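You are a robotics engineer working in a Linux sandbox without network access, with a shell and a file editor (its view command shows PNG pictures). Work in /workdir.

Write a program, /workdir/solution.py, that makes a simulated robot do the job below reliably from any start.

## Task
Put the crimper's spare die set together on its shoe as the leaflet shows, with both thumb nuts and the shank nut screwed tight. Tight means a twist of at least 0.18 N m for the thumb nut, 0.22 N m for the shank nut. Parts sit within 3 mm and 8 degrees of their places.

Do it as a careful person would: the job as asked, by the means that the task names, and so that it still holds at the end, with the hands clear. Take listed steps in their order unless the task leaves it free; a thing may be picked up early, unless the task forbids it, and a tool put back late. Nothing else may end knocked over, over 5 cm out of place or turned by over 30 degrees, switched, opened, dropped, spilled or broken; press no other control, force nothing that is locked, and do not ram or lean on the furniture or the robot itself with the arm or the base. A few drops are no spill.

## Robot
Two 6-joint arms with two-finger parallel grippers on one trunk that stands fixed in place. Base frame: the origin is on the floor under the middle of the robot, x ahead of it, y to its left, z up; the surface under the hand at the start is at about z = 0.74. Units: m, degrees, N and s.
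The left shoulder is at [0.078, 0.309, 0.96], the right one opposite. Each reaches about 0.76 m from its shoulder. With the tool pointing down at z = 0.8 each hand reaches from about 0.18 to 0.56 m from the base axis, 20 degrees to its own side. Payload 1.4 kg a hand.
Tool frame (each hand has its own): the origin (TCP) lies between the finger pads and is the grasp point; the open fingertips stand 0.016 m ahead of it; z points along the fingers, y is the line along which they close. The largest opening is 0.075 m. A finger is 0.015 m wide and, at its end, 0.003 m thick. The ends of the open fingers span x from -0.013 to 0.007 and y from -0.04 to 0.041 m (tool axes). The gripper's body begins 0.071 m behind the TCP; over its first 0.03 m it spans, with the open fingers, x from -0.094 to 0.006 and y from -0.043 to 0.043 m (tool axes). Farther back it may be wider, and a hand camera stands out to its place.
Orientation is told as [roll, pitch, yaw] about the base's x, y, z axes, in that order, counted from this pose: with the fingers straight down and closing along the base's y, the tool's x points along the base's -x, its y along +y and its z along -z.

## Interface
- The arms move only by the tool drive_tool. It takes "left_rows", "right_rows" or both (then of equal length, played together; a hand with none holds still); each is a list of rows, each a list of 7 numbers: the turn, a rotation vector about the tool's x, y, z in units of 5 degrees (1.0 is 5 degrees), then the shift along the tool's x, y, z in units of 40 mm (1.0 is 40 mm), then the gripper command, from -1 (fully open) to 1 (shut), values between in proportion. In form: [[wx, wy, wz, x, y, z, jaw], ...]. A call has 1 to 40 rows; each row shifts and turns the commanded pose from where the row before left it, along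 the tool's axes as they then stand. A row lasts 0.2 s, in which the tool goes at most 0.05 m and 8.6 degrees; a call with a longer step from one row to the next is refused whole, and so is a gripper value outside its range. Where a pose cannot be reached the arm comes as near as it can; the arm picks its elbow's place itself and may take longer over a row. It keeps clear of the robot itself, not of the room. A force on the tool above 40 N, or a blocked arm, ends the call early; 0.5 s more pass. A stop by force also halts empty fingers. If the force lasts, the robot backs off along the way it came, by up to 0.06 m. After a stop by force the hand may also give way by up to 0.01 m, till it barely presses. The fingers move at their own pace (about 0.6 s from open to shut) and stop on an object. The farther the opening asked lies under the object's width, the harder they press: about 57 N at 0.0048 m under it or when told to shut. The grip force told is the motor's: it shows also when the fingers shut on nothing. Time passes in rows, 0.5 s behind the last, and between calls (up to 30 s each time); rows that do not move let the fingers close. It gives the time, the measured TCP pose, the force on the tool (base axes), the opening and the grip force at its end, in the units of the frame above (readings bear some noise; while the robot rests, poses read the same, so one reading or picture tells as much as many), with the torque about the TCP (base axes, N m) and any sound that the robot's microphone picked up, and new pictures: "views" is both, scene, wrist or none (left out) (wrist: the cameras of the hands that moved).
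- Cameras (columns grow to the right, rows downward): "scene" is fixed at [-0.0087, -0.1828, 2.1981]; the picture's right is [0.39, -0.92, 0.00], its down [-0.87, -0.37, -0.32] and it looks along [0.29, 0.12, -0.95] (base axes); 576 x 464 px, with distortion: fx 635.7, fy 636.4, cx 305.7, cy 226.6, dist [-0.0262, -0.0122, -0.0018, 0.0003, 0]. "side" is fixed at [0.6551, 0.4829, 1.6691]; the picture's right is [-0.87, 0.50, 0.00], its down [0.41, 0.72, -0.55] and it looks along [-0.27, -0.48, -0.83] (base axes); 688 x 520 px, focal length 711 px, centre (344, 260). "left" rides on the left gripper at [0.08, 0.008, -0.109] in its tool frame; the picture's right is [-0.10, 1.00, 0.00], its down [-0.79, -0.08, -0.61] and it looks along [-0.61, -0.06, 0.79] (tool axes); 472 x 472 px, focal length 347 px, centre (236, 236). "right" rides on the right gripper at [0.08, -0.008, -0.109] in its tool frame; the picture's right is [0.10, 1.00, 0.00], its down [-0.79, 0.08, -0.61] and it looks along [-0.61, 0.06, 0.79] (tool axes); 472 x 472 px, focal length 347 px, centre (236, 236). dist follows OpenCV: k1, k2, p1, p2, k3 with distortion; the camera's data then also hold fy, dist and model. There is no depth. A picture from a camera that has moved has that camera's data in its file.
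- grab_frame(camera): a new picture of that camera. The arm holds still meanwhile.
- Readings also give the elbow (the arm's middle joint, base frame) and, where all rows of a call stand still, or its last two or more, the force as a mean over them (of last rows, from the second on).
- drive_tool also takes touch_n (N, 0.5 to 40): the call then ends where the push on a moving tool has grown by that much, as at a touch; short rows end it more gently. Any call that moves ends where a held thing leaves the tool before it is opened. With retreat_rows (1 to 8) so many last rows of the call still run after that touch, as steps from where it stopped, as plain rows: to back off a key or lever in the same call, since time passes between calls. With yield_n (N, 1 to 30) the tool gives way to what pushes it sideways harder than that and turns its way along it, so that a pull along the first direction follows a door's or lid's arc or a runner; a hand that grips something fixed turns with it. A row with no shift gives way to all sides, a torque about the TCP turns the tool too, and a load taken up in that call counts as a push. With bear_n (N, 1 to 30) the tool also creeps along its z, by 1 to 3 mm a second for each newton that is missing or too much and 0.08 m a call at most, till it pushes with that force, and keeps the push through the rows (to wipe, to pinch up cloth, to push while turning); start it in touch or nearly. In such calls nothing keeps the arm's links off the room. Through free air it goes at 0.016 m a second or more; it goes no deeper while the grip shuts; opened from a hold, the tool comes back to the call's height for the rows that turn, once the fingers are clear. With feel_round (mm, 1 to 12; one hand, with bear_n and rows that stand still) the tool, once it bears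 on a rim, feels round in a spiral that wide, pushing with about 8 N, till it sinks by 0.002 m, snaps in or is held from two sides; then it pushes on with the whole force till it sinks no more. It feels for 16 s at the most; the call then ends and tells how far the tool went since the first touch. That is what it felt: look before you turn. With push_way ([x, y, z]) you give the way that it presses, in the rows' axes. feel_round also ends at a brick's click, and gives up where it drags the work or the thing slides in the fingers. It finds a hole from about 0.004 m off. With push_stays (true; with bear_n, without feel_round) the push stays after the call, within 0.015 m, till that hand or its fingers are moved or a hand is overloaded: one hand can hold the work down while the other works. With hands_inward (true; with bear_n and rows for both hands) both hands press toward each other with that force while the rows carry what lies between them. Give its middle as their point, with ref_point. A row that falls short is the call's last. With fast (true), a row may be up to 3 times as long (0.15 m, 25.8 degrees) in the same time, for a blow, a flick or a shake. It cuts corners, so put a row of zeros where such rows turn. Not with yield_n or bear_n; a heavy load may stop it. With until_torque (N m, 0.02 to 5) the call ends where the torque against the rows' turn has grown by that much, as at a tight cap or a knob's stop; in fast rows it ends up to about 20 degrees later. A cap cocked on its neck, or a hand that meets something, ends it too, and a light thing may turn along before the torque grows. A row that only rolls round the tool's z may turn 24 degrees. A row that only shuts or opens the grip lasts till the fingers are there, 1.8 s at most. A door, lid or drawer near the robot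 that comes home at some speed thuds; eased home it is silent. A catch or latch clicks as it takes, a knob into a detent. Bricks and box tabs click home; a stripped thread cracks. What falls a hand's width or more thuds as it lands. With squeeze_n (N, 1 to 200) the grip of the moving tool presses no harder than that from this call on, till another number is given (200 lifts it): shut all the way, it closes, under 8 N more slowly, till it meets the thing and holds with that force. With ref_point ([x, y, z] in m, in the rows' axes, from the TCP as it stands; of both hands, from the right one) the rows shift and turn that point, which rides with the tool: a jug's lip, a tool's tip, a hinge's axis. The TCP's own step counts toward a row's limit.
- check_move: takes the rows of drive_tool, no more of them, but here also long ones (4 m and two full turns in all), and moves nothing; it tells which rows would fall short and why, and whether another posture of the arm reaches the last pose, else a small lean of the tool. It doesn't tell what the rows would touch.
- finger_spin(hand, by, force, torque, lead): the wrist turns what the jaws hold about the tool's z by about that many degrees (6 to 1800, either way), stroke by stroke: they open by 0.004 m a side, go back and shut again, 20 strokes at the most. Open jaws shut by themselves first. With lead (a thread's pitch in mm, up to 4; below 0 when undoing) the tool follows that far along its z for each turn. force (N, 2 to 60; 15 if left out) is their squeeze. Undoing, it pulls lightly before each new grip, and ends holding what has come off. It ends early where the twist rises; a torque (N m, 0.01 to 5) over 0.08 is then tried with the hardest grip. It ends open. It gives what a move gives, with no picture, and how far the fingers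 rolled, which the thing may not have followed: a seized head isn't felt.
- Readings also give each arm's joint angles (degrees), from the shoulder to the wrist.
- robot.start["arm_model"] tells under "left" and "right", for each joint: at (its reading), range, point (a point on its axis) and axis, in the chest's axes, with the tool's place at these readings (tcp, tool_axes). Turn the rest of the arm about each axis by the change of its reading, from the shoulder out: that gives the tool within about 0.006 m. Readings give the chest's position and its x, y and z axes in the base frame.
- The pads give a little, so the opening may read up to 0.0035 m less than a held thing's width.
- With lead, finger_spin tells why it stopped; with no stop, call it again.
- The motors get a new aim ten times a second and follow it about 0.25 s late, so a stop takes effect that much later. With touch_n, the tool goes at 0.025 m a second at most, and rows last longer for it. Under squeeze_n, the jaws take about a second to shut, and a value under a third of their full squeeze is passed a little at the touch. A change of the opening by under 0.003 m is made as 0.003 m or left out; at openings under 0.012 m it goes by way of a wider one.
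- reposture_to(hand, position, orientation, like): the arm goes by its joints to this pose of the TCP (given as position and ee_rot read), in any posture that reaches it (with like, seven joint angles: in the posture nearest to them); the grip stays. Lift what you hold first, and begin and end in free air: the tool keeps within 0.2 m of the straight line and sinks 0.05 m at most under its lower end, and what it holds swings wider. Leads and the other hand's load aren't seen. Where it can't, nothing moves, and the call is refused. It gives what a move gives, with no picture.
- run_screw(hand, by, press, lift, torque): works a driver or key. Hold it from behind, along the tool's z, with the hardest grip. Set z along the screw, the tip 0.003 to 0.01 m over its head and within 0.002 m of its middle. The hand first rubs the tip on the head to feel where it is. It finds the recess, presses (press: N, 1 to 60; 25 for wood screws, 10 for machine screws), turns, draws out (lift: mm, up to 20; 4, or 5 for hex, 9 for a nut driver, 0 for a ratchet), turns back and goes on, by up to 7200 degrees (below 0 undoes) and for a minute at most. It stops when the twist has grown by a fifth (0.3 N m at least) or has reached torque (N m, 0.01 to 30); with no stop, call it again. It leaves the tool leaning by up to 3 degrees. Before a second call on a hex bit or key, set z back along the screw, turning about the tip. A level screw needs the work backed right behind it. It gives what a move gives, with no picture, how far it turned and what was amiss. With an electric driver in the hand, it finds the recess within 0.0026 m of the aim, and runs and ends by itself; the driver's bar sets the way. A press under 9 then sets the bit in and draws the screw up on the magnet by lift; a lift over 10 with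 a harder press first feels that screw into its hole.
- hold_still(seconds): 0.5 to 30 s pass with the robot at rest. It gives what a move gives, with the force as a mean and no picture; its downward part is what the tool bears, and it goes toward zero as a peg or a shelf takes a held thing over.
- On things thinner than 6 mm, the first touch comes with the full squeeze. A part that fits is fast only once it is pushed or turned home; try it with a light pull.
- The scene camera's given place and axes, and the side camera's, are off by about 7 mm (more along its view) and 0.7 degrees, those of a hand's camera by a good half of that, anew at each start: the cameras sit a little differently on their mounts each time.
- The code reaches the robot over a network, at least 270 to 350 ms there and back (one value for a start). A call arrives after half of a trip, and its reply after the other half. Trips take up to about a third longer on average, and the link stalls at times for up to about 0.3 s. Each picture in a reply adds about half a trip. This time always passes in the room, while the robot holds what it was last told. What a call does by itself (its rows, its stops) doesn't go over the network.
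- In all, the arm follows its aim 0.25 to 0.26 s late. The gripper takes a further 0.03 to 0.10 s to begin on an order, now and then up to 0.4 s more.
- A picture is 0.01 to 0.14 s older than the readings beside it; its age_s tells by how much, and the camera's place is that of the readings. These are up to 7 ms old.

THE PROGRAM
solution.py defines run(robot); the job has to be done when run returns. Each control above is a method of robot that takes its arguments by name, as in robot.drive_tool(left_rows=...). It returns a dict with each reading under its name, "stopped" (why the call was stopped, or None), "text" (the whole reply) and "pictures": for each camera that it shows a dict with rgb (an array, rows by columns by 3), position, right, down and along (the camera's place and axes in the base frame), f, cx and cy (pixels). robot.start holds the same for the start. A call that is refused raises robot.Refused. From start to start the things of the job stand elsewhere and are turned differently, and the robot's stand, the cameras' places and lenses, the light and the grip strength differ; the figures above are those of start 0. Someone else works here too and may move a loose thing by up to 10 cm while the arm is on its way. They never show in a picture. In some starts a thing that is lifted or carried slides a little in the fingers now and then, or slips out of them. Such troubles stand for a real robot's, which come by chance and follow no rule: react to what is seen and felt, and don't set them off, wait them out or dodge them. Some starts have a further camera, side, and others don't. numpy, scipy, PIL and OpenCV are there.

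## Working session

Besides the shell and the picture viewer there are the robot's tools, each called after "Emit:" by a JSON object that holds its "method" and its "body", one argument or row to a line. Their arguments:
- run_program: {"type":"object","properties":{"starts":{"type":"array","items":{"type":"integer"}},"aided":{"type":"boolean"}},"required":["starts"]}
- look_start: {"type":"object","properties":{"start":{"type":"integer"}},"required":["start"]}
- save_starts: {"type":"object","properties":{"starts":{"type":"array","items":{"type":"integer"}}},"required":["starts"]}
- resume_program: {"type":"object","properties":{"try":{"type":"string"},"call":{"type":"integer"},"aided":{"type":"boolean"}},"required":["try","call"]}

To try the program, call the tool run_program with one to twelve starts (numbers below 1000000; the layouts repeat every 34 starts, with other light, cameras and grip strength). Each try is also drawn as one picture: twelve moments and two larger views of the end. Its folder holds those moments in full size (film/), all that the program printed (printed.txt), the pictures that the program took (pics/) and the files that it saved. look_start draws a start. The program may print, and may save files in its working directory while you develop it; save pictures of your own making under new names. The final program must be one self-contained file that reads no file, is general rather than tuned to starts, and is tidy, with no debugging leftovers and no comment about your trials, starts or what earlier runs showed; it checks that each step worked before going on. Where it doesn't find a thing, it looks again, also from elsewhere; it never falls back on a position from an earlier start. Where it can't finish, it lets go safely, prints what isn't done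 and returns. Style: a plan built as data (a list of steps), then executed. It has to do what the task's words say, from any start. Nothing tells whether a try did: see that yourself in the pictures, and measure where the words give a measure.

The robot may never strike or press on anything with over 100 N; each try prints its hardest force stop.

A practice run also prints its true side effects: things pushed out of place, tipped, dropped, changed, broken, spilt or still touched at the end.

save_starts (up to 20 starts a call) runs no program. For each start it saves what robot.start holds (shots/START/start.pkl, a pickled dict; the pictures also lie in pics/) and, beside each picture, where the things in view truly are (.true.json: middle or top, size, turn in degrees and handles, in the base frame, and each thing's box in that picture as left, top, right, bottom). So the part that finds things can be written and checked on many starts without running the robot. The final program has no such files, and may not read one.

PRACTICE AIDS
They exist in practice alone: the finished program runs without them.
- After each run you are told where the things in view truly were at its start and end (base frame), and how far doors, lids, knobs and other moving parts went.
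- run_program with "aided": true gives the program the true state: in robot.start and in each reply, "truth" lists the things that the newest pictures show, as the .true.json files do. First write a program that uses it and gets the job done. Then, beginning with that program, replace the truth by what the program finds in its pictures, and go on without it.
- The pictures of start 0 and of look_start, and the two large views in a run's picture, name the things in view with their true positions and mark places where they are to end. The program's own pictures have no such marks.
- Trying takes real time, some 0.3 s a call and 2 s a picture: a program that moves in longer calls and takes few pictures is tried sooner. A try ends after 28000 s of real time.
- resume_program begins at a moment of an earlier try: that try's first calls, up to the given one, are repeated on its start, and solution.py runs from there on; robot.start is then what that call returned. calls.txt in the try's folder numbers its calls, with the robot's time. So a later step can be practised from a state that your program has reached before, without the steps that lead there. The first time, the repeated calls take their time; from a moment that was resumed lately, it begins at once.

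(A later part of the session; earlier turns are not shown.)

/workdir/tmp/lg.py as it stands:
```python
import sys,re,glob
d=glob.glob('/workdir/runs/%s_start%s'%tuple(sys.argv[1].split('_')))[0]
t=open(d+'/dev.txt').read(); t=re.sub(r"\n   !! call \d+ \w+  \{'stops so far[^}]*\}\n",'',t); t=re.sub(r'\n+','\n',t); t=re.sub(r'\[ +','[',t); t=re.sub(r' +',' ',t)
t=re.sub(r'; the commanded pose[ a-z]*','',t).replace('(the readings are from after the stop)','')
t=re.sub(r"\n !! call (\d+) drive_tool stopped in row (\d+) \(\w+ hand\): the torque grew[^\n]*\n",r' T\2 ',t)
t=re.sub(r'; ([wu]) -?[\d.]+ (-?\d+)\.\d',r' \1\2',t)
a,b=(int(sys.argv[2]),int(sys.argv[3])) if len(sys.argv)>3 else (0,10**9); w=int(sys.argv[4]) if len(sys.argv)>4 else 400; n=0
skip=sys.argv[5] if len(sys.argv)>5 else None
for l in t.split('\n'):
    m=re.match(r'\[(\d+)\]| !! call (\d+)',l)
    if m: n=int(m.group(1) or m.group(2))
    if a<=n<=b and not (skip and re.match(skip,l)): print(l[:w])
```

View /workdir/tmp/m.png

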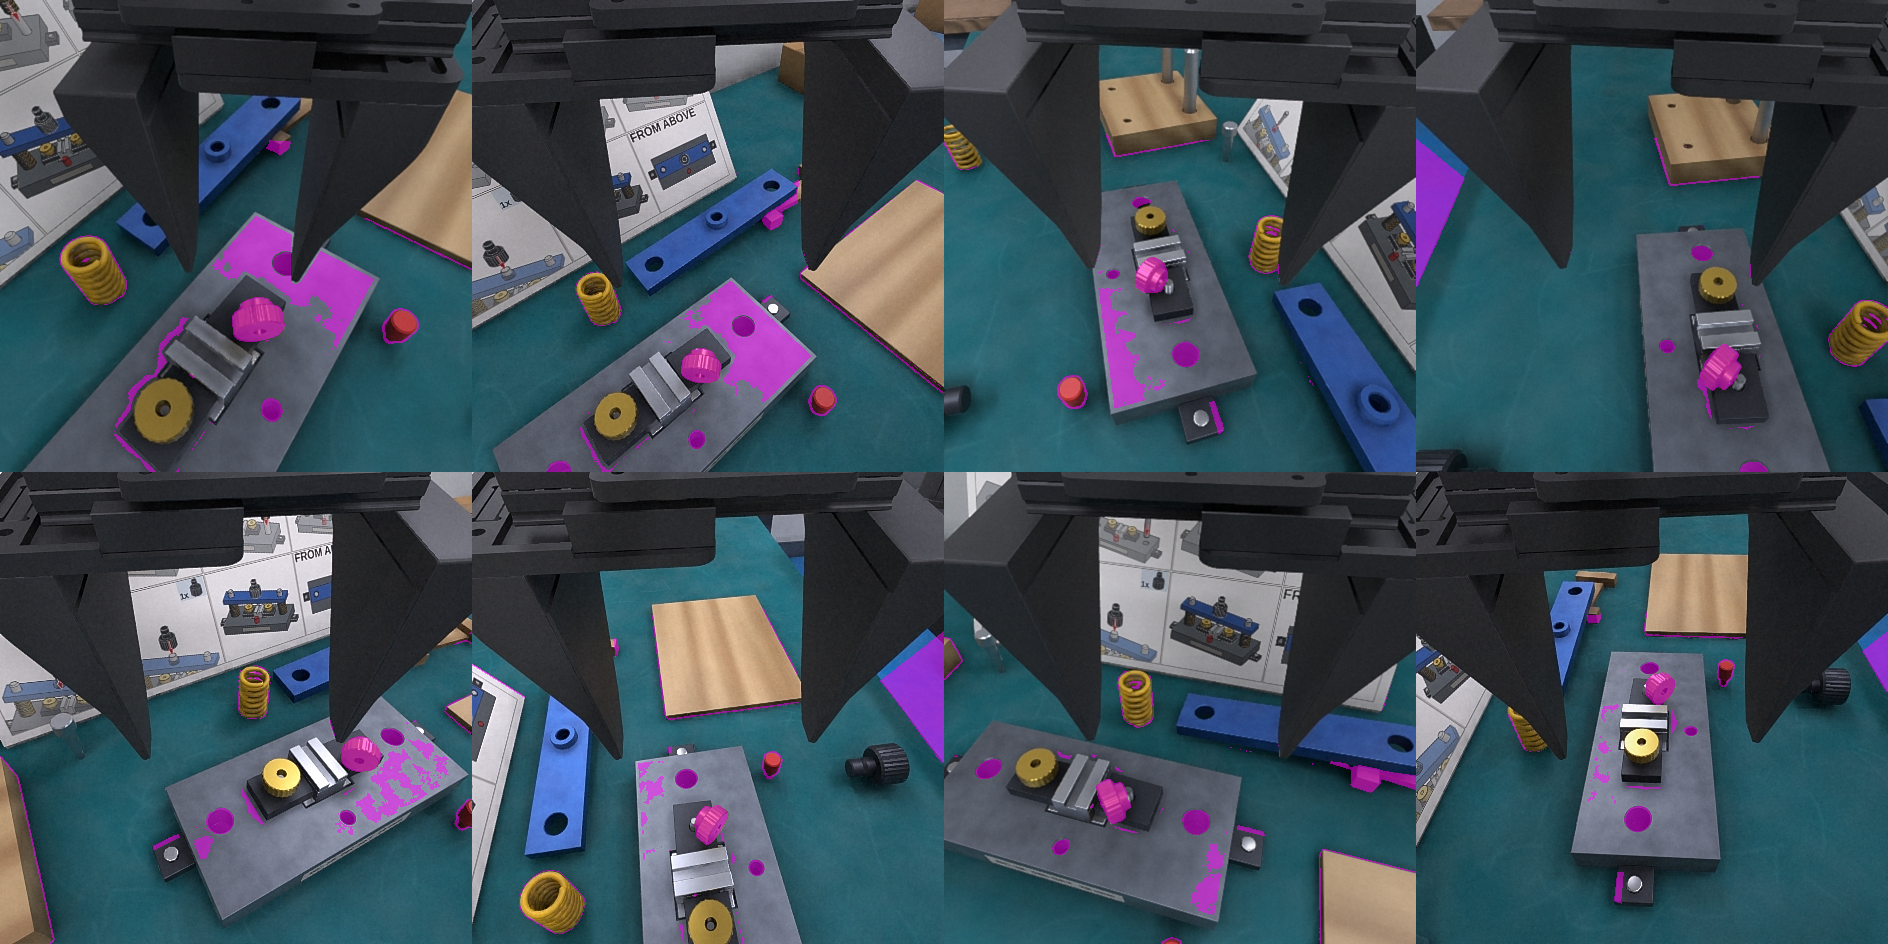

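```bash
cd /workdir && python tmp/lg.py 037_212 815 890 520; echo; python tmp/lg.py 037_206 455 570 420; echo; python tmp/lg.py 037_209 120 260 200
```

```text
[827] t=1794 PICK shank nut left direct tilt -22 cost 0.9 opening 52.0; 
 !! call 830 drive_tool {'left hand out of reach, approached as far as the arm can': "row 1 (row 1: the arm would meet the robot's body; short by 0.015 m and 2.0 degrees)"}
[830] shank nut tight on the boss: the left arm stopped: out of reach
sits 187.9 -62.6 92.7; 
[836] t=1838 PICK shank nut left direct tilt -22 cost 2.7 opening 52.0; 
 !! call 837 drive_tool {'left hand out of reach, approached as far as the arm can': "row 8 (row 8: the arm would meet the robot's body; short by 0.009 m and 0.0 degrees)"}
[837] shank nut tight on the boss: the left arm stopped: out of reach
sits 187.9 -62.6 92.6; 
[842] t=1877 PICK shank nut left via tilt -8 cost 0.5 opening 52.0; 
[854] place via cost 0.3 drop 0 width 33.8 slid [0.2 -0. 0. -0.1 -0. -0.1]; over [-1.2 -0. 2.1 0.1 0.3 -0.2]; in 0 0.7; sits 305.3 -63.4 94.6; 
[869] t=1946 PICK shank nut right direct tilt 52 cost 1.8 opening 52.0; 
[883] place direct cost 3.4 drop 6 width 33.1 slid [0.5 0.2 -0.1 0. 0.3 -0.6]; over [-0.2 0.4 21.1 0.3 0.1 0. ]; in 0 10.4; in 0 5.0; sits 0.1 4.3 0.1; 
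SCREW right tilt 0 sweep 110.0 -50.0; 
z 4.6 take [1.1 -0.5 -0.4]; e 0.9 3; e 0.1 6; e 0.3 3; e 0.6 6; e 0.7 2; 
z 4.6 take [-0.1 -0.4 0.8]; e 0.1 2; e 0.2 3; e 0.4 3; e 0.4 3; e 0.3 5; 
z 3.6 take [-0.6 -0.7 0.4]; e 1.0 5; e 0.8 1; e 0.5 4; e 0.5 9; e 0.5 5; 
z 3.6 take [-1.1 0.7 0.9]; e 1.1 3; e 0.5 4; e 0.9 3; e 1.2 7; e 1.1 1; 
z 2.6 take [0.2 -0.4 -0.9]; e 0.7 5; e 1.3 7; e 1.4 4; e 0.6 5; e 0.6 4; 
z 2.6 take [0.1 0.4 0.5]; e 0.5 5; e 0.3 4; e 0.6 6; e 0.4 0; e 0.2 1; 
z 1.5 take [-0. -0.3 0.7]; e 1.1 10; e 1.4 3; e 0.5 9;  T6 e 1.4 -1; 
z 0.8 take [-1.2 -1.4 1.1] w15 w19 w21 w24 w25 w28 w29 w26 w23 w14 w0 w12 w29 w32 w34 w39 w46 w46; sits 0.6 0.5 0.3; 

[461] place direct cost 2.0 drop 4.5 width 23.7 slid [-0.3 0. -0.5 -0.4 0.1 0.1]; over [-0.2 -0.9 8.7 -0.1 0.2 -0. ]; in 0 5.3; sits 0.2 6.1 0.6; 
SCREW right tilt 40 sweep 80.0 -30.0; 
z 5.8 take [-1.1 -0.8 -0.4]; e 1.1 3; e 1.1 4; e 1.1 6; e 1.0 5; 
z 5.8 take [-1.2 -0.5 0.5]; e 0.7 4; e 0.9 2; e 0.9 6; e 1.0 6; 
z 5.2 take [-0.6 -0.7 -0.3]; e 0.6 6; e 0.6 4; e 0.7 8; e 0.7 3; 
z 5.2 take [-0. -0.5 0.6]; e 0.9 1; e 0.9 9; e 1.1 8; e 1.2 7; 
z 4.4 take [0.7 2. -0.5]; e 1.9 -2; e 2.3 3; e 2.3 -2; e 2.3 4; 
z 4.4 take [-0.3 -0.3 0.3]; e 0.3 6; e 0.7 1; e 0.5 2; e 0.6 3; 
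[530] FORGOT thumb nut; 
[530] thumb nut tight on the right stud: the thumb nut is not on its thread
[541] weak thumb nut 0.51/0.67 at [0.583, -0.076, 0.785] tilt 3 
[545] weak thumb nut 0.50/0.71 at [0.584, -0.075, 0.783] tilt 3 
[547] weak thumb nut 0.50/0.67 at [0.583, -0.076, 0.784] tilt 3 
[547] weak thumb nut 0.50/0.67 at [0.583, -0.076, 0.784] tilt 3 
[549] weak thumb nut 0.52/0.69 at [0.584, -0.077, 0.784] tilt 3 
[554] FOUND thumb nut 0.63/0.75 at [0.585, -0.082, 0.782] tilt 1 sits 5.3 0.7 1.4; 
SCREW right tilt 40 sweep 80.0 -30.0; 
z 4.3 take [-2.7 2.2 -0.4]; e 1.4 4; e 1.2 5; e 1.5 8; e 1.5 3; 
z 4.3 take [0.9 -0.6 1. ]; e 1.2 1; e 2.2 4; e 2.6 4; e 2.8 1; 
z 3.7 take [-0.8 -0.1 -1.5]; e 1.1 2; e 0.9 5; e 1.2 5; e 1.4 3; 
z 3.7 take [-0.4 -0.4 -0.4]; e 1.3 5; e 1.8 6; e 2.2 0; e 1.9 3; 
z 3.1 take [-0.9 -0.7 -0.3]; e 1.6 4; e 1.8 0; e 2.7 10; e 3.1 1; 
z 3.1 take [0.3 -0.6 -1.1]; e 1.9 3; e 2.7 4; e 3.2 5; e 3.3 2; 
z 3.1 take [0.5 -1.2 0.3]; e 2.0 7; e 2.4 5; e 3.2 6; e 3.4 4; 
z 3.1 take [0.5 -0.3 -0.1]; e 2.6 8; e 3.2 -1; e 4.0 5; e 3.9 1; 
z 1.9 take [-0.7 0.5 -0.2]; e 1.1 5; e 1.5 3; e 2.2 3; e 2.2 5; 
z 1.9 take [-1.4 -1.2 -0.9]; e 1.9 1; e 2.5 5; e 3.3 2; e 3.6 -1; 
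z 1.9 take [-0.3 -1.3 -0.1]; e 2.0 1; e 2.7 2; e 3.4 4; e 3.6 1; 
z 1.9 take [-1.2 -0.6 0.3]; e 1.7 2; e 2.7 3; e 3.2 2; e 3.6 6; 
z 1.9 take [-1.8 -1.2 -0.1]; e 1.8 0; e 2.4 3; e 3.2 3; e 3.2 3; 
z 1.9 take [-0.3 -0.8 0.8]; e 2.1 7; e 2.7 3;  T5 e 1.6 -11; 
z -0.0 take [-1.3 0.4 -0. ] w16 w24 w23 w27 w23 w18 w17 w11 w15 w12 w13 w24 w37 w42; sits 0.5 0.1 1.3; 

[123] t=291 PICK clamp left direct tilt 45 cost 2.8 opening 46.0; 
[135] place direct cost 5.2 drop 0 width 27.3 slid [0.4 0.1 0.1 -0.2 -0.4 0.4]; 
 !! call 136 drive_tool stopped in row 13 (left hand): the held thing left the tool{}
[136] clamp on the left stud: the left arm stopped: stopped in row 13 (left hand): the held thing left the tool
[142] FOUND clamp 0.77/0.77 at [0.427, 0.018, 0.744] tilt 0 sits 186.1 -24.5 47.7; 
[144] t=349 PICK clamp left direct tilt 45 cost 5.2 opening 46.0; 
[156] place direct cost 4.7 drop 8 width 27.3 slid [-0.7 0.1 0.3 0. -0.4 0.2]; 
[163] FORGOT thumb nut; over [-0.6 -0.9 21.1 0.1 -0.1 -0. ]; in 0 16.2; in 0 10.1; in 0 4.9; 
[174] FOUND thumb nut 0.70/0.70 at [0.719, -0.065, 0.747] tilt 0 sits 0.6 -0.3 1.0; sits 0.4 -0.6 1.0; 
[178] done: clamp on the left stud
sits 260.5 -18.5 24.0; 
[180] t=449 PICK clamp right via tilt 23 cost 1.7 opening 54.0; 
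[193] place via cost 1.5 drop 0 width 35.7 slid [-0. 0.1 -0.2 -0.1 0.6 0.3]; over [-1.6 -1. 3.1 -0.2 0.2 0. ]; in 0 1.0; in 0 1.1; in 0 1.1; sits 176.5 -23.6 62.1; 
[209] t=530 PICK clamp left direct tilt 50 cost 3.1 opening 46.0; 
[222] place direct cost 5.5 drop 0 width 27.3 slid [0.6 0. 0.2 0.2 -0.1 -0. ]; over [-0.8 -0.8 11.4 0.5 -0.2 -0.1]; in 0 2.1; in 0 -1.5; sits 0.5 -0.3 0.7; 
[237] done: clamp on the right stud
sits 229.4 -34.1 0.5; 
[240] t=621 PICK thumb nut right direct tilt 55 cost 6.6 opening 42.6; 
[255] place direct cost 5.6 drop 4.5 width 24.0 slid [-5.2 0.1 2.1 -0.2 -0.8 -0.2]; over [0.2 0.6 12.8 0.3 -0.1 0.4]; in 0 6.9; in 0 6.7; in 2 6.0; in 3.5 6.0; sits 0.2 5.9 0.3; 
SCREW left tilt 40 sweep 40.0 -80.0; 
z 5.7 take [2.5 3.6 -0. ]; 
z 5.8 take [-1.9 -1.5 0.7]; e 1.5 6; e 1.4 1; e 1.6 0; e 1.2 2; 
z 5.8 take [-2.8 1.2 -1.2]; e 1.6 6; e 0.6 3; e 1.1 5; e 1.0 4; 
z 5.0 take [-0.1 -0.1 0.9]; e 0.9 5; e 0.3 3; e 1.1 1; e 0.9 3; 
z 5.0 take [-0.4 -0.7 1.1]; e 1.1 1; e 0.5 2; e 1.1 4; e 1.5 -2; 
z 4.3 take [-2.7 1.1 0. ]; e 1.9 5; e 1.5 0; e 1.5 3; e 1.4 2; 
z 4.3 take [0.3 -1.7 -1.9]; e 1.6 4; e 0.9 8; e 1.1 5; e 0.9 4; 
z 3.6 take [-2.2 0.6 -1. ]; e 1.5 3; e 1.1 3; e 1.2 2; e 1.0 -2; 
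z 3.6 take [-0.3 -0.3 -0.8]; e 1.3 5; e 0.8 4; e 1.4 1; e 1.4 6; 
z 2.9 take [0.2 1.2 0.2]; e 1.2 2; e 0.8 0; e 1.5 1; e 1.6 4; 
z 2.9 take [-0.6 0.4 -0.4]; e 1.0 6; e 0.6 3; e 1.3 5; e 1.7 6; 
z 2.3 take [-1.8 0.4 -1.1]; e 0.8 1; e 0.4 5; e 0.9 1; e 0.9 4; 
z 2.3 take [-2. -0. -0.]; e 1.4 4; e 0.8 4; e 1.1 0; e 0.8 0; 
z 1.6 take [-1.7 0.9 -0.9]; e 0.9 0; e 0.5 6; e 0.8 3; e 0.7 2; 
z 1.6 take [-0.1 -0.6 0.3]; e 1.0 1; e 0.8 0; e 1.2 6; e 1.6 1; 
z 0.9 take [0.4 -0.2 1. ]; e 0.9 2; e 0.9 4; e 1.2 -1; e 1.2 4; 
z 0.9 take [-1.4 0.7 -0.8]; e 1.2 1; e 0.5 3; e 1.1 7; e 1.1 5; 
z 0.3 take [-0.1 0.2 1. ]; e 0.8 6; e 0.7 -3; e 0.9 2; e 1.3 2; 
z 0.3 take [-3. 1.1 -0.6]; e 1.2 -1; e 0.7 -1; e 0.8 -2; e 1.1 7; 
z -0.3 take [-1.6 0.6 -0.3]; e 1.3 22; 
z -0.4 take [-1.6 0.2 0.4] w22 w29 w18 w14 w21 w10 w10 w24 w41 w49; sits 0.9 -0.5 0.4; 
```

```bash
cd /workdir && ls && wc -l parts/*.py && cat tmp/lf.py && cat parts/65_finder.py
```

```text
build.py
dev
parts
pics
runs
shots
solution.py
src
start0
tmp
   156 parts/10_geometry.py
   213 parts/20_shapes.py
   123 parts/25_kinds.py
   223 parts/30_pictures.py
   132 parts/40_estimate.py
   169 parts/50_arm.py
    94 parts/55_terrain.py
   135 parts/60_world.py
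   220 parts/65_finder.py
   174 parts/70_planner.py
    64 parts/75_routes.py
   126 parts/78_scout.py
   195 parts/80_worker.py
   150 parts/85_screwing.py
   132 parts/90_plan.py
  2306 total
import os; os.environ['OMP_NUM_THREADS']=os.environ['OPENBLAS_NUM_THREADS']='1'
import sys; sys.path.insert(0,'/workdir/src')
from harness import *
cv2.setNumThreads(1)
from multiprocessing import Pool
def load(f):
    d=json.load(open(f[:-4]+'.json')); d['rgb']=cv2.imread(f)[...,::-1].copy(); return d
def scenes():
    seen={}
    for d in sorted(glob.glob('/workdir/runs/0[23]*_start*')+glob.glob('/workdir/runs/019*_start*')+glob.glob('/workdir/runs/0[4-9]*_start*')):
        fs=[f for f in sorted(glob.glob(d+'/pics/00*_scene.png')) if '/000_' not in f]
        if fs: seen[int(d.split('start')[1])]=fs[0]
    return sorted(seen.items())
def job(a):
    i,f=a; sh=load(f); p=Picture(sh); w=world(i); w.filter.attach(w.scene,None,axes_pose(sh),spread(9,.7))
    fi=Finder(w,p,w.scene); log=[]; core.dev_find=lambda fi,find,thing,trust: log.append((find.kind.name,find.trust,bool(thing)))
    t=time.time(); fi.discover([SHOE],.6); out=''
    if w.shoe.known:
        fi.discover([LEAFLET],.45); fi.discover_large()
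        L=w.things[1]
        if L.known: out='leaflet rel %s yaw %.0f'%(np.round(L.T[:2,3]*1000),np.degrees(np.arctan2(L.T[1,0],L.T[0,0])))
    best={}
    for n,tr,th in log: best[n]=max(best.get(n,0),tr)
    return '%3d %2d %.0fs '%(i,i%34,time.time()-t)+' '.join('%s %.2f'%(n.split()[-1][:4],v) for n,v in best.items())+' '+out+' MISSING '+','.join(t.kind.name for t in w.things[:7] if not t.known)
if __name__=='__main__':
    with Pool(2) as P:
        for r in P.map(job,sorted(scenes(),key=lambda a:a[0]%34),1): print(r)


# ------------------------------------------------------------------ finding things

@dataclass
class Find:
    """A thing fitted to a patch: score tells how much it explains, trust how well."""
    score: float
    trust: float
    kind: Kind
    T: np.ndarray
    covariance: np.ndarray
    match: Match


class Finder:
    """Tries the things that are not yet known on what is unexplained in one picture.

    A thorough finder also thinks of parts that have fallen over or onto the shoe.
    """

    BENCH = np.array([(0.15, -0.8), (1.0, 0.8)])

    def __init__(self, world, picture, camera, thorough=False):
        self.world, self.picture, self.camera, self.thorough = world, picture, camera, thorough
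        self.mat = np.zeros(picture.free.shape, np.uint8)
        points = cv2.findNonZero(cv2.erode(picture.colours["mat"].astype(np.uint8), np.ones((9, 9))))
        if points is not None:
            cv2.fillConvexPoly(self.mat, cv2.convexHull(points), 1)

    @cached_property
    def taken(self):
        """The pixels along the shoe's edges, which are no sign of a part."""
        return self.picture.drawn(SHOE.shape, invert(self.camera.pose) @ self.world.shoe.pose)

    def ground(self):
        return self.world.terrain(without=self.world.missing(FIXTURES + PARTS))

    def coloured(self, kind):
        return np.any([self.picture.colours[name] for name in kind.colours], axis=0)

    def unexplained(self):
        """The pixels that are neither the mat nor a known thing; a large thing explains only its own colour."""
        picture, back = self.picture, invert(self.camera.pose)
        odd = picture.free & ~picture.colours["mat"]
        for thing in self.world.things:
            shown = odd & picture.silhouette(thing.shape, back @ thing.pose, 3) if thing.known else np.False_
            if shown.any() and thing.kind in (HOLDER, BOARD, REST):
                shown &= np.linalg.norm(picture.tint - np.median(picture.tint[shown], axis=0), axis=2) < 0.17
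            elif shown.any() and thing.kind in ((SHOE, *PARTS) if self.thorough else (SHOE, PLATE)):
                shown &= self.coloured(thing.kind)
                if thing.kind is SHOE and self.thorough:
                    shown &= ~self.blots(back @ thing.pose)
            odd &= ~shown
        return odd

    def blots(self, T):
        """The pixels on the shoe's top that are much darker or brighter than the rest of it."""
        top, light = self.picture.silhouette(SHOE_FACE, T) & self.picture.free, self.picture.image[..., 1] + 6
        return top & (abs(np.log(light / np.median(light[top]))) > 0.22) if top.any() else top

    def point(self, pixel, z):
        """Where the sight line through a pixel comes down to height z."""
        eye, way = self.camera.pose[:3, 3], self.camera.pose[:3, :3] @ self.picture.ray(pixel)
        return eye + way * (z - eye[2]) / min(way[2], -0.05)

    def scale(self, pixel):
        """What a pixel spans on the table."""
        return length(self.point(pixel, TABLE + 0.01) - self.camera.pose[:3, 3]) / self.picture.focal[0]

    def patches(self, odd):
        """The middles of the unexplained patches on the bench, as (pixel, radius in m), the largest first."""
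        depth = cv2.distanceTransform(cv2.morphologyEx(odd * self.mat, cv2.MORPH_CLOSE, np.ones((3, 3))), cv2.DIST_L2, 5)
        patches = []
        while depth.max() >= 1.9:
            radius, pixel = cv2.minMaxLoc(depth)[1::2]
            point, scale = self.point(pixel, TABLE + 0.01), self.scale(pixel)
            if (self.BENCH[0] < point[:2]).all() and (point[:2] < self.BENCH[1]).all() and radius * scale > 3 * MM:
                patches.append((np.array(pixel), radius * scale))
            cv2.circle(depth, pixel, int(1.6 * radius + 0.008 / scale), 0, -1)
        return patches

    def guesses(self, kind, pixel, terrain):
        """Poses in which a thing of this kind could rest so that it shows at pixel, and whether that is usual."""
        for number, rest in enumerate(kind.rests[:None if self.thorough else kind.usual]):
            middle, upright = apply(rest, kind.middle)[2], abs(rest[2, 2]) > 0.95
            near = np.linspace(self.point(pixel, TABLE + middle), self.point(pixel, TABLE + middle + 0.03), 6)
            levels = [TABLE, *terrain.height(near, 8).tolist()] if kind.pinches else [TABLE]
            if kind is PLATE:
                levels = [TABLE + 6 * MM]
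            if kind is SHOE:
                yaws = range(-120, -60, 5)
            else:
                yaws = range(0, 180 if not kind.round else 1 if upright else 360, 10)
            for level, yaw in itertools.product({round(level / 0.004): level for level in levels}.values(), yaws):
                yield shifted(*self.point(pixel, level + middle)[:2], level) @ turned(Z, yaw) @ rest, number < kind.usual

    def doubt(self, kind, T, terrain):
        """How far from T a thing may really be: on uneven ground it may lean."""
        if not kind.pinches:
            return spread((10, 10, 0.05), (0.02, 0.02, 4))
        if kind is PLATE:
            return recast(spread((8, 8, 6), (10, 5, 5)), T[:3, :3])
        corners = apply(T, kind.shape.corners)
        ground = terrain.height(np.vstack([corners, corners.mean(axis=0)]), 3)
        uneven = max(abs(ground - corners[:, 2].min())) > 2 * MM
        squat = np.ptp(corners[:, 2]) < 1.5 * kind.radius
        lean = 12 if uneven and squat else 0.4 if abs(T[2, 2]) > 0.99 else 4
        return spread((8, 8, 7 if uneven else 1), (lean, lean, 6))

    def possible(self, kind, T, terrain):
        """Whether a thing at T would neither hover nor stick in something else."""
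        points = apply(T, kind.shape.points)
        lowest = (points[:, 2].min() - TABLE) / MM
        hovering = (points[:, 2] - terrain.height(points, 3)).min() > (22 if kind is PLATE else 5) * MM
        sticking = any(thing.shape.contains(apply(invert(thing.pose), points), 7 * MM).any()
                       for thing in self.world.things if thing.known and kind.pinches)
        return lowest > -6 and not hovering and not sticking

    def judged(self, kind, T, usual, rough, odd, terrain):
        """A thing fitted near T and judged by its edges and by the patch it covers; None if it will not do."""
        picture, back, large = self.picture, invert(self.camera.pose), kind.large
        covariance = recast(self.doubt(kind, T, terrain), lever=-T[:3, :3] @ kind.middle)
        prior = (kind.shape, back @ T, recast(covariance, back[:3, :3]), self.world.in_front_of(kind.shape, back @ T, self.camera))
        match = picture.fit(*prior, rough.locate(*prior).T)
        framed = 0.2 if kind is LEAFLET else 0.5 if large else 0.85
        if (match.count < 40 or picture.framed(kind.shape, match.T) < framed
                or not self.possible(kind, self.camera.pose @ match.T, terrain)):
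            return None
        pixel = length(apply(match.T, kind.middle)) / picture.focal[0] / MM
        inside = picture.silhouette(kind.shape, match.T) & picture.free
        around = picture.silhouette(kind.shape, match.T, int(7 / pixel) + 2) & ~picture.silhouette(kind.shape, match.T, 2)
        covered = (odd & self.coloured(kind))[inside].mean()
        bare = picture.colours["mat"][inside].mean() * (0.2 if kind.shiny else 1)
        borrowed = 0 if large else self.taken[picture.drawn(kind.shape, match.T)].mean()
        trust = (match.support - (0.1 if large else 0.4) * odd[around].mean() - 0.5 * max(0, bare - 0.2)
                 - 2.5 * max(0, 0.27 - covered) - 0.6 * max(0, borrowed - 0.1) - (0 if usual else 0.04))
        score = (trust - 0.42) * match.count * min(kind.shape.spacing, 4) + (covered - bare) * inside.sum() * pixel ** 2 / 15
        return Find(score, trust, kind, T, covariance, match)

    def tried(self, kind, pixel, odd, terrain):
        """The best fits of one kind of thing near a pixel, begun in a picture so small that few guesses will do."""
        rough, size, back = self.picture, kind.radius / self.scale(pixel), invert(self.camera.pose)
        reward = (odd & self.coloured(kind)) - (0.2 if kind.shiny else 1.0) * self.picture.colours["mat"]
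        while size > 34:
            rough, size, reward = rough.halved, size / 2, halve(reward)
        reward = (reward * 3 / size ** 2).astype(np.float32)
        slid = sorted((rough.slide(kind.shape, back @ T, int(0.8 * size) + 3, (), reward) + (T, usual)
                       for T, usual in self.guesses(kind, pixel, terrain)), key=lambda entry: -entry[0])
        for _, moved, guess, usual in slid[:2] + [entry for entry in slid[2:] if entry[3]][:1]:
            place = apply(guess, kind.middle)
            T = shifted(*(self.point(self.picture.project(apply(moved, kind.middle)), place[2]) - place)) @ guess
            yield self.judged(kind, T, usual, rough, odd, terrain)

    def best(self, kinds, pixel, radius, odd, terrain):
        """The thing that best explains a patch."""
        disc = odd & (np.linalg.norm(np.indices(odd.shape).T - pixel[::-1], axis=2).T < radius / self.scale(pixel) + 3)
        finds = [find for kind in dict.fromkeys(kinds)
                 if self.coloured(kind)[disc].mean() > 0.3 and (0.1 if kind.large else 0.06) < radius / kind.radius < 1.1
                 and (kind.large or self.scale(pixel) < 1.1 * MM)
                 for find in self.tried(kind, pixel, odd, terrain) if find]
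        return max(finds, key=lambda find: find.score, default=None)

    def note(self, thing, T, covariance, match):
        self.world.put(thing, T, covariance)
        self.world.filter.update(thing, self.camera, match)
        thing.match = match

    def discover_leaflet(self):
        """Try the leaflet all over the bench behind the shoe: its face has to hide the mat, and its foot to stand on it."""
        picture, back = self.picture, invert(self.camera.pose)

        def on_mat(T, points):
            pixels = picture.project(apply(back @ T, points))
            u, v = np.round(pixels[picture.shows(pixels)]).astype(int).T
            return 0.5 + (picture.colours["mat"][v, u] - 0.5).sum() / len(points)

        grid = itertools.product(range(-200, 201, 20), range(60, 300, 15), range(-16, 17, 4))
        places = sorted((self.world.shoe.pose @ shifted(x * MM, y * MM) @ turned(Z, yaw) for x, y, yaw in grid),
                        key=lambda T: on_mat(T, LEAFLET_FACE) - on_mat(T, LEAFLET_FOOT))
        odd, terrain = self.unexplained(), self.ground()
        finds = [self.judged(LEAFLET, T, True, picture.halved, odd, terrain) for T in places[:6]]
        find = max(filter(None, finds), key=lambda find: find.score, default=None)
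        if find: dev_find(self, find, True, 0.4)
        if find and find.trust > 0.4:
            self.note(self.world.all(LEAFLET)[0], find.T, find.covariance, find.match)

    def discover_pillars(self):
        """Try the missing pillars in the holder's holes, where they mirror the wood too well to show as patches."""
        world, back, doubt = self.world, invert(self.camera.pose), spread((3, 3, 2), 0.4)
        for holder, x, y in itertools.product(world.known([HOLDER]), (-45, 45), (-40, 40)):
            T = holder.pose @ shifted(x * MM, y * MM, 8 * MM)
            if world.missing([PILLAR]) and all(length(gap(other.pose, T)[:2]) > 0.02 for other in world.known([PILLAR])):
                match = self.picture.locate(PILLAR.shape, back @ T, recast(doubt, back[:3, :3]),
                                            world.in_front_of(PILLAR.shape, back @ T, self.camera))
                if match.count > 70 and match.support > 0.62 and match.T[2, 3] < 0.4:
                    dev_find(self, Find(0, match.support, PILLAR, T, doubt, match), True, 0)
                    self.note(world.missing([PILLAR])[0], T, doubt, match)

    def discover(self, kinds, trust):
        """Note the missing things of these kinds that fit with at least this trust."""
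        if not self.world.missing(kinds):
            return
        odd, terrain = self.unexplained(), self.ground()
        for pixel, radius in self.patches(odd):
            missing = self.world.missing(kinds)
            find = missing and odd[pixel[1], pixel[0]] and self.best(kinds, pixel, radius, odd, terrain)
            thing = find and next((thing for thing in missing if thing.kind is find.kind), None)
            if find: dev_find(self, find, thing, trust)
            if thing and find.trust > trust:
                self.note(thing, find.T, find.covariance, find.match)
                odd, terrain = self.unexplained(), self.ground()

    def discover_large(self):
        for kinds, trust in (((HOLDER, BOARD, CARTON), 0.7), ((HOLDER, BOARD, CARTON), 0.55), ((PLATE,), 0.6), ((REST,), 0.57)):
            self.discover([thing.kind for thing in self.world.missing(kinds)], trust)

    def leads(self):
        """The places of the small patches that are left unexplained."""
        return [self.point(pixel, TABLE + 0.015) for pixel, radius in self.patches(self.unexplained()) if radius < 0.08]
```

```bash
cd /workdir && cat parts/90_plan.py && cat dev/hooks.py && cat dev/stuck.py && cat build.py
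```

```text
# ------------------------------------------------------------------ the job

@dataclass
class Step:
    """Seat a part at a point (mm) of the shoe or the plate, and screw it tight if a torque (N m) is given."""
    task: str
    part: Kind
    on: Kind
    at: tuple
    entry: float
    sunk: float
    drops: tuple = (0,)
    play: float = 1.0
    torque: float = 0.0

    @property
    def T(self):
        return shifted(*np.array(self.at) * MM)


SIDES = (("left", -1), ("right", 1))
PLAN = [
    Step("die block in its pocket", BLOCK, SHOE, (0, DIE_LINE, 18), entry=6, sunk=2.5, play=0.7),
    *(Step(f"clamp on the {side} stud", CLAMP, SHOE, (sign * STUD_OFFSET, DIE_LINE, 24), entry=19, sunk=12, drops=(0, 8))
      for side, sign in SIDES),
    *(Step(f"thumb nut tight on the {side} stud", THUMB_NUT, SHOE, (sign * STUD_OFFSET, DIE_LINE, 34),
           entry=9, sunk=6.2, drops=(4.5,), torque=0.33) for side, sign in SIDES),
    Step("stop pin in the front hole", PIN, SHOE, (0, PIN_LINE, 11), entry=13, sunk=4, play=0.7),
    *(Step(f"pillar in the {side} hole", PILLAR, SHOE, (sign * PILLAR_OFFSET, DIE_LINE, 4), entry=20, sunk=4)
      for side, sign in SIDES),
    *(Step(f"spring over the {side} pillar", SPRING, SHOE, (sign * PILLAR_OFFSET, DIE_LINE, 24),
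           entry=73, sunk=20, drops=(0, 10)) for side, sign in SIDES),
    Step("punch plate on the pillars", PLATE, SHOE, (0, DIE_LINE, 69), entry=28, sunk=6),
    Step("punch through the boss", PUNCH, PLATE, (0, 0, -17), entry=37, sunk=5),
    Step("shank nut tight on the boss", SHANK_NUT, PLATE, (0, 0, 12), entry=18, sunk=9, drops=(6,), torque=0.45),
]


class Fitter(Worker):
    """Carries out the steps of the plan."""

    TRIES = 12
    upset = False

    def fetch_early(self):
        """Bring out a part that those before it in the plan would wall in; tells whether there is none."""
        world, ghosts, before = self.world, [], {}
        places = {SHOE: world.shoe.pose}
        for step in PLAN:
            before[step.part] = list(ghosts)
            places[step.part] = places[step.on] @ step.T
            ghosts.append(Thing(step.part, places[step.part]))
        self.search(None)
        for part in world.loose():
            if length(part.middle - world.shoe.middle) < 0.2 and walled_in(world, part, before[part.kind]):
                self.transfer(part, None)
                return False
        return True

    def sits(self, part, seat, above):
        """Whether the part is down in its seat, at most above mm too high; in doubt it is looked at from other sides."""
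        earlier = [arm.pose for arm in self.busy]
        for look in range(3):
            if look:
                self.world.unsettle(part, 3)
                self.inspect(part, earlier)
            aside, height, angle = part.kind.miss(part.pose, seat.pose)
            dev('sits', aside, height, angle)
            if aside > 6 or abs(height) > 15:
                break
            if part.match and -2.5 < height < above and angle < 7.5:
                return True
        return False

    def advance(self, step, seat):
        """Bring a step one move nearer to its end; tells whether it is done."""
        self.search(step.part)
        parts = [part for part in self.world.known([step.part]) if part.seat in (None, seat)]
        if not parts:
            raise Lost(f"the {step.part.name} is not to be found")
        part = min(parts, key=lambda part: length(part.middle - seat.pose[:3, 3]))
        if not part.seat and not self.sits(part, seat, step.sunk + 2 if step.torque else 2.5):
            self.transfer(part, seat)
            return False
        if step.torque:
            Screwer(self, part, seat).tighten(step.torque)
            if not self.sits(part, seat, 2.5):
                raise Trouble(f"the {step.part.name} is tight but not down")
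        part.seat = seat
        return True

    def carry_out(self, step):
        seat = Seat(self.world.all(step.on)[0], step.T, step.entry, step.sunk, step.drops, step.play)
        self.persist(step.task, partial(self.advance, step, seat))

    def persist(self, task, move):
        """Make move after move until the task is done, recovering from those that fail."""
        trouble = Trouble("it does not come to an end")
        for _ in range(self.TRIES):
            try:
                if self.upset:
                    self.recover()
                    self.upset = False
                if move():
                    return
            except Lost:
                raise
            except (Trouble, self.world.robot.Refused) as error:
                self.upset, trouble = True, error
                self.world.mishaps += [(arm, arm.pose) for arm in self.busy]
                print(f"{task}: {error}")
        raise trouble


def run(robot):
    fitter, left = Fitter(robot), list(PLAN)
    try:
        fitter.survey()
        with suppress(Trouble, robot.Refused):
            fitter.persist("making room", fitter.fetch_early)
        while left:
            fitter.carry_out(left[0])
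            print("done:", left.pop(0).task)
    except (Trouble, robot.Refused) as error:
        print(f"Stopped, because {error}.  Not done: {'; '.join(step.task for step in left)}.")
    try:
        fitter.recover()
        fitter.park()
    except (Trouble, robot.Refused) as error:
        print(f"The hands could not be put away, because {error}.")
# ---- development hooks (never part of the final program)
import sys, pickle, time, traceback
sys.path.insert(0, '/workdir/src')
import show
np.set_printoptions(linewidth=220, suppress=True, precision=2)
LOG = open('dev.txt', 'w', buffering=1)
_print = print
def print(*a, **k):
    _print('\n[%d]' % Spy.me.n, *a, file=LOG)
    if not str(a[0]).startswith('done'): _print('[%d]' % Spy.me.n, *a, **k)
class Spy:
    def __init__(s, robot):
        Spy.me = s; s._r = robot; s.start = robot.start; s.Refused = robot.Refused; s.n = 0; s.t = 0; s.log = open('log.pkl', 'wb'); pickle.dump(('start', {}, {k: v for k, v in robot.start.items() if k != 'pictures'}), s.log)
    def __getattr__(s, name):
        f = getattr(s._r, name)
        def call(**kw):
            r = f(**kw); s.n += 1; s.t = r.get('t', s.t)
            pickle.dump((name, kw, {k: v for k, v in r.items() if k != 'pictures'}), s.log); s.log.flush()
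            odd = {k: v for k, v in r.items() if k not in ('t', 'text', 'pictures', 'truth', 'taken', 'stopped') and not k.endswith(('_position', '_ee_rot', '_contact_force', '_wrist_torque', '_width', '_grip_force', 'joint angles', '_elbow', 'mean force', 'z of')) and not k.startswith(('chest', 'stop'))}
            if r.get('stopped') or odd: _print('\n   !! call', s.n, name, (r.get('stopped') or '')[:90], odd, file=LOG)
            return r
        return call
SNAPS = []
def snapshot(world, picture, camera, side):
    back = invert(camera.pose); n = world.robot.n
    items = [(t.shape, back @ t.pose, (0, 255, 0) if t.match else (255, 0, 255) if t.known else (255, 0, 0), world.in_front_of(t.shape, back @ t.pose, camera, t)) for t in world.things if t.seen]
    im = show.draw(picture, items, 2, flip=side != 'scene', text='%d %s' % (n, side))
    cv2.imwrite('ov_%04d.jpg' % n, im[..., ::-1], [1, 80])
    snap = dict(n=n, side=side, camera=camera.pose, mount=camera.T, width=next((a.width for a in world.arms if a.side == side), 0), things=[(t.kind.name, t.known, t.pose, t.match.support if t.match else None) for t in world.things], seated=[bool(t.seat) for t in world.things], held=[t.parent not in (None, world.shoe) for t in world.things])
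    with open('snaps.pkl', 'ab') as f: pickle.dump(snap, f)
_look = World.look
def look_and_draw(self, arm):
    before = [t.known for t in self.things]
    picture = _look(self, arm); snapshot(self, picture, arm.camera, arm.side)
    for t, k in zip(self.things, before):
        if k and not t.known: dev('\n[%d] FORGOT' % self.robot.n, t.kind.name)
    return picture
World.look = look_and_draw
_discover = Finder.discover
def discover_and_draw(self, kinds, support):
    before = [t.known for t in self.world.things]; _discover(self, kinds, support)
    if before != [t.known for t in self.world.things]:
        snapshot(self.world, self.picture, self.camera, next((a.side for a in self.world.arms if a.camera is self.camera), 'scene'))
Finder.discover = discover_and_draw
U6 = np.repeat([MM, DEG], 3)
def dev(tag, *a):
    _print(tag, *[('%.1f' % x if isinstance(x, float) else np.round(x, 1) if isinstance(x, np.ndarray) else x) for x in a], end='; ', file=LOG)
def dev_find(finder, find, thing, trust):
    T = finder.camera.pose @ find.match.T
    if find.trust > trust - 0.07: _print('\n[%d] %s %s %.2f/%.2f at %s tilt %.0f' % (Spy.me.n, 'FOUND' if thing and find.trust > trust else 'weak ' if thing else 'extra', find.kind.name, find.trust, find.match.support, np.round(apply(T, find.kind.middle), 3).tolist(), np.degrees(np.arccos(np.clip(T[2, 2], -1, 1)))), end=' ', file=LOG)
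def dev_plan(w, part, hold, direct):
    arm = hold.arm
    if arm.held: dev('\n[%d] place' % Spy.me.n, 'direct' if direct else 'via', 'cost', float(hold.cost), 'drop', hold.drop, 'width', arm.width / MM, 'slid', gap(part.T, w.nominal) / U6)
    else:
        tool = part.pose @ hold.turn @ hold.grip.T; w.nominal = invert(hold.grip.T)
        dev('\n[%d] t=%d PICK' % (Spy.me.n, Spy.me.t), part.kind.name, arm.side, 'direct' if direct else 'via', 'tilt %.0f' % (np.arctan2(-tool[2, 0], -tool[2, 2]) / DEG), 'cost', float(hold.cost), 'opening', hold.opening / MM)
_run = run
PROFILE = False
cv2.setNumThreads(1)
def run(robot):
    import cProfile; t = time.process_time(); pr = cProfile.Profile() if PROFILE else None
    if pr: pr.enable()
    _run(Spy(robot)); _print('cpu %.0f' % (time.process_time() - t))
    if pr: pr.dump_stats('prof')
del PLAN[3:]
Fitter.fetch_early = lambda self: True
def work_in(self, arm, target, lowest, radii):
    def height():
        return gap(arm.pose, target())[2] / MM
    for radius in radii:
        before = np.inf
        while lowest + 1 < height() < before - 1.5:
            before = height()
            arm.drive(self.stir(arm, raised(target(), max(before - 7, lowest - 3)), radius, 1.0))
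            dev('in', radius, height())
        if height() > lowest + 3 and len(radii) > 2:
            w = self.world; w.look(arm); back = invert(w.shoe.pose)
            c = gap(back @ arm.held.pose, np.eye(4)); b = gap(back @ w.all(BLOCK)[0].pose, np.eye(4))
            def show(T):
                T = back @ T; return np.r_[T[:3, 3] / MM, T[:2, 2] / DEG, (np.arctan2(T[1, 0], T[0, 0]) / DEG + 90) % 180 - 90]
            dev('\n[%d] STUCK' % Spy.me.n, show(arm.held.pose), 'block', show(w.all(BLOCK)[0].pose), 'F', np.array(arm.reply[arm.side + '_contact_force']))
    return height()
Worker.work_in = work_in
"""Joins parts/*.py into solution.py (and core.py for offline tests); an optional dev tail is appended to solution.py only."""
import glob, sys
text = ''.join(open(f).read() for f in sorted(glob.glob('/workdir/parts/*.py')))
open('/workdir/src/core.py', 'w').write(text)
for tail in sys.argv[1:]:
    text += '\n\n' + open(tail).read()
open('/workdir/solution.py', 'w').write(text)
import builtins, symtable
top = symtable.symtable(text, 'solution.py', 'exec')
defined = {s.get_name() for s in top.get_symbols() if s.is_assigned() or s.is_imported() or s.is_namespace()} | set(dir(builtins))
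used = set()
def walk(t):
    for s in t.get_symbols():
        if s.is_global() and s.is_referenced():
            used.add(s.get_name())
            if s.get_name() not in defined and not s.get_name().startswith('__'): print('UNDEFINED', s.get_name(), 'in', t.get_name())
    for c in t.get_children(): walk(c)
walk(top)
if len(sys.argv) == 1 and 'def run(' in text: print('unused:', sorted(defined - used - set(dir(builtins))))
```

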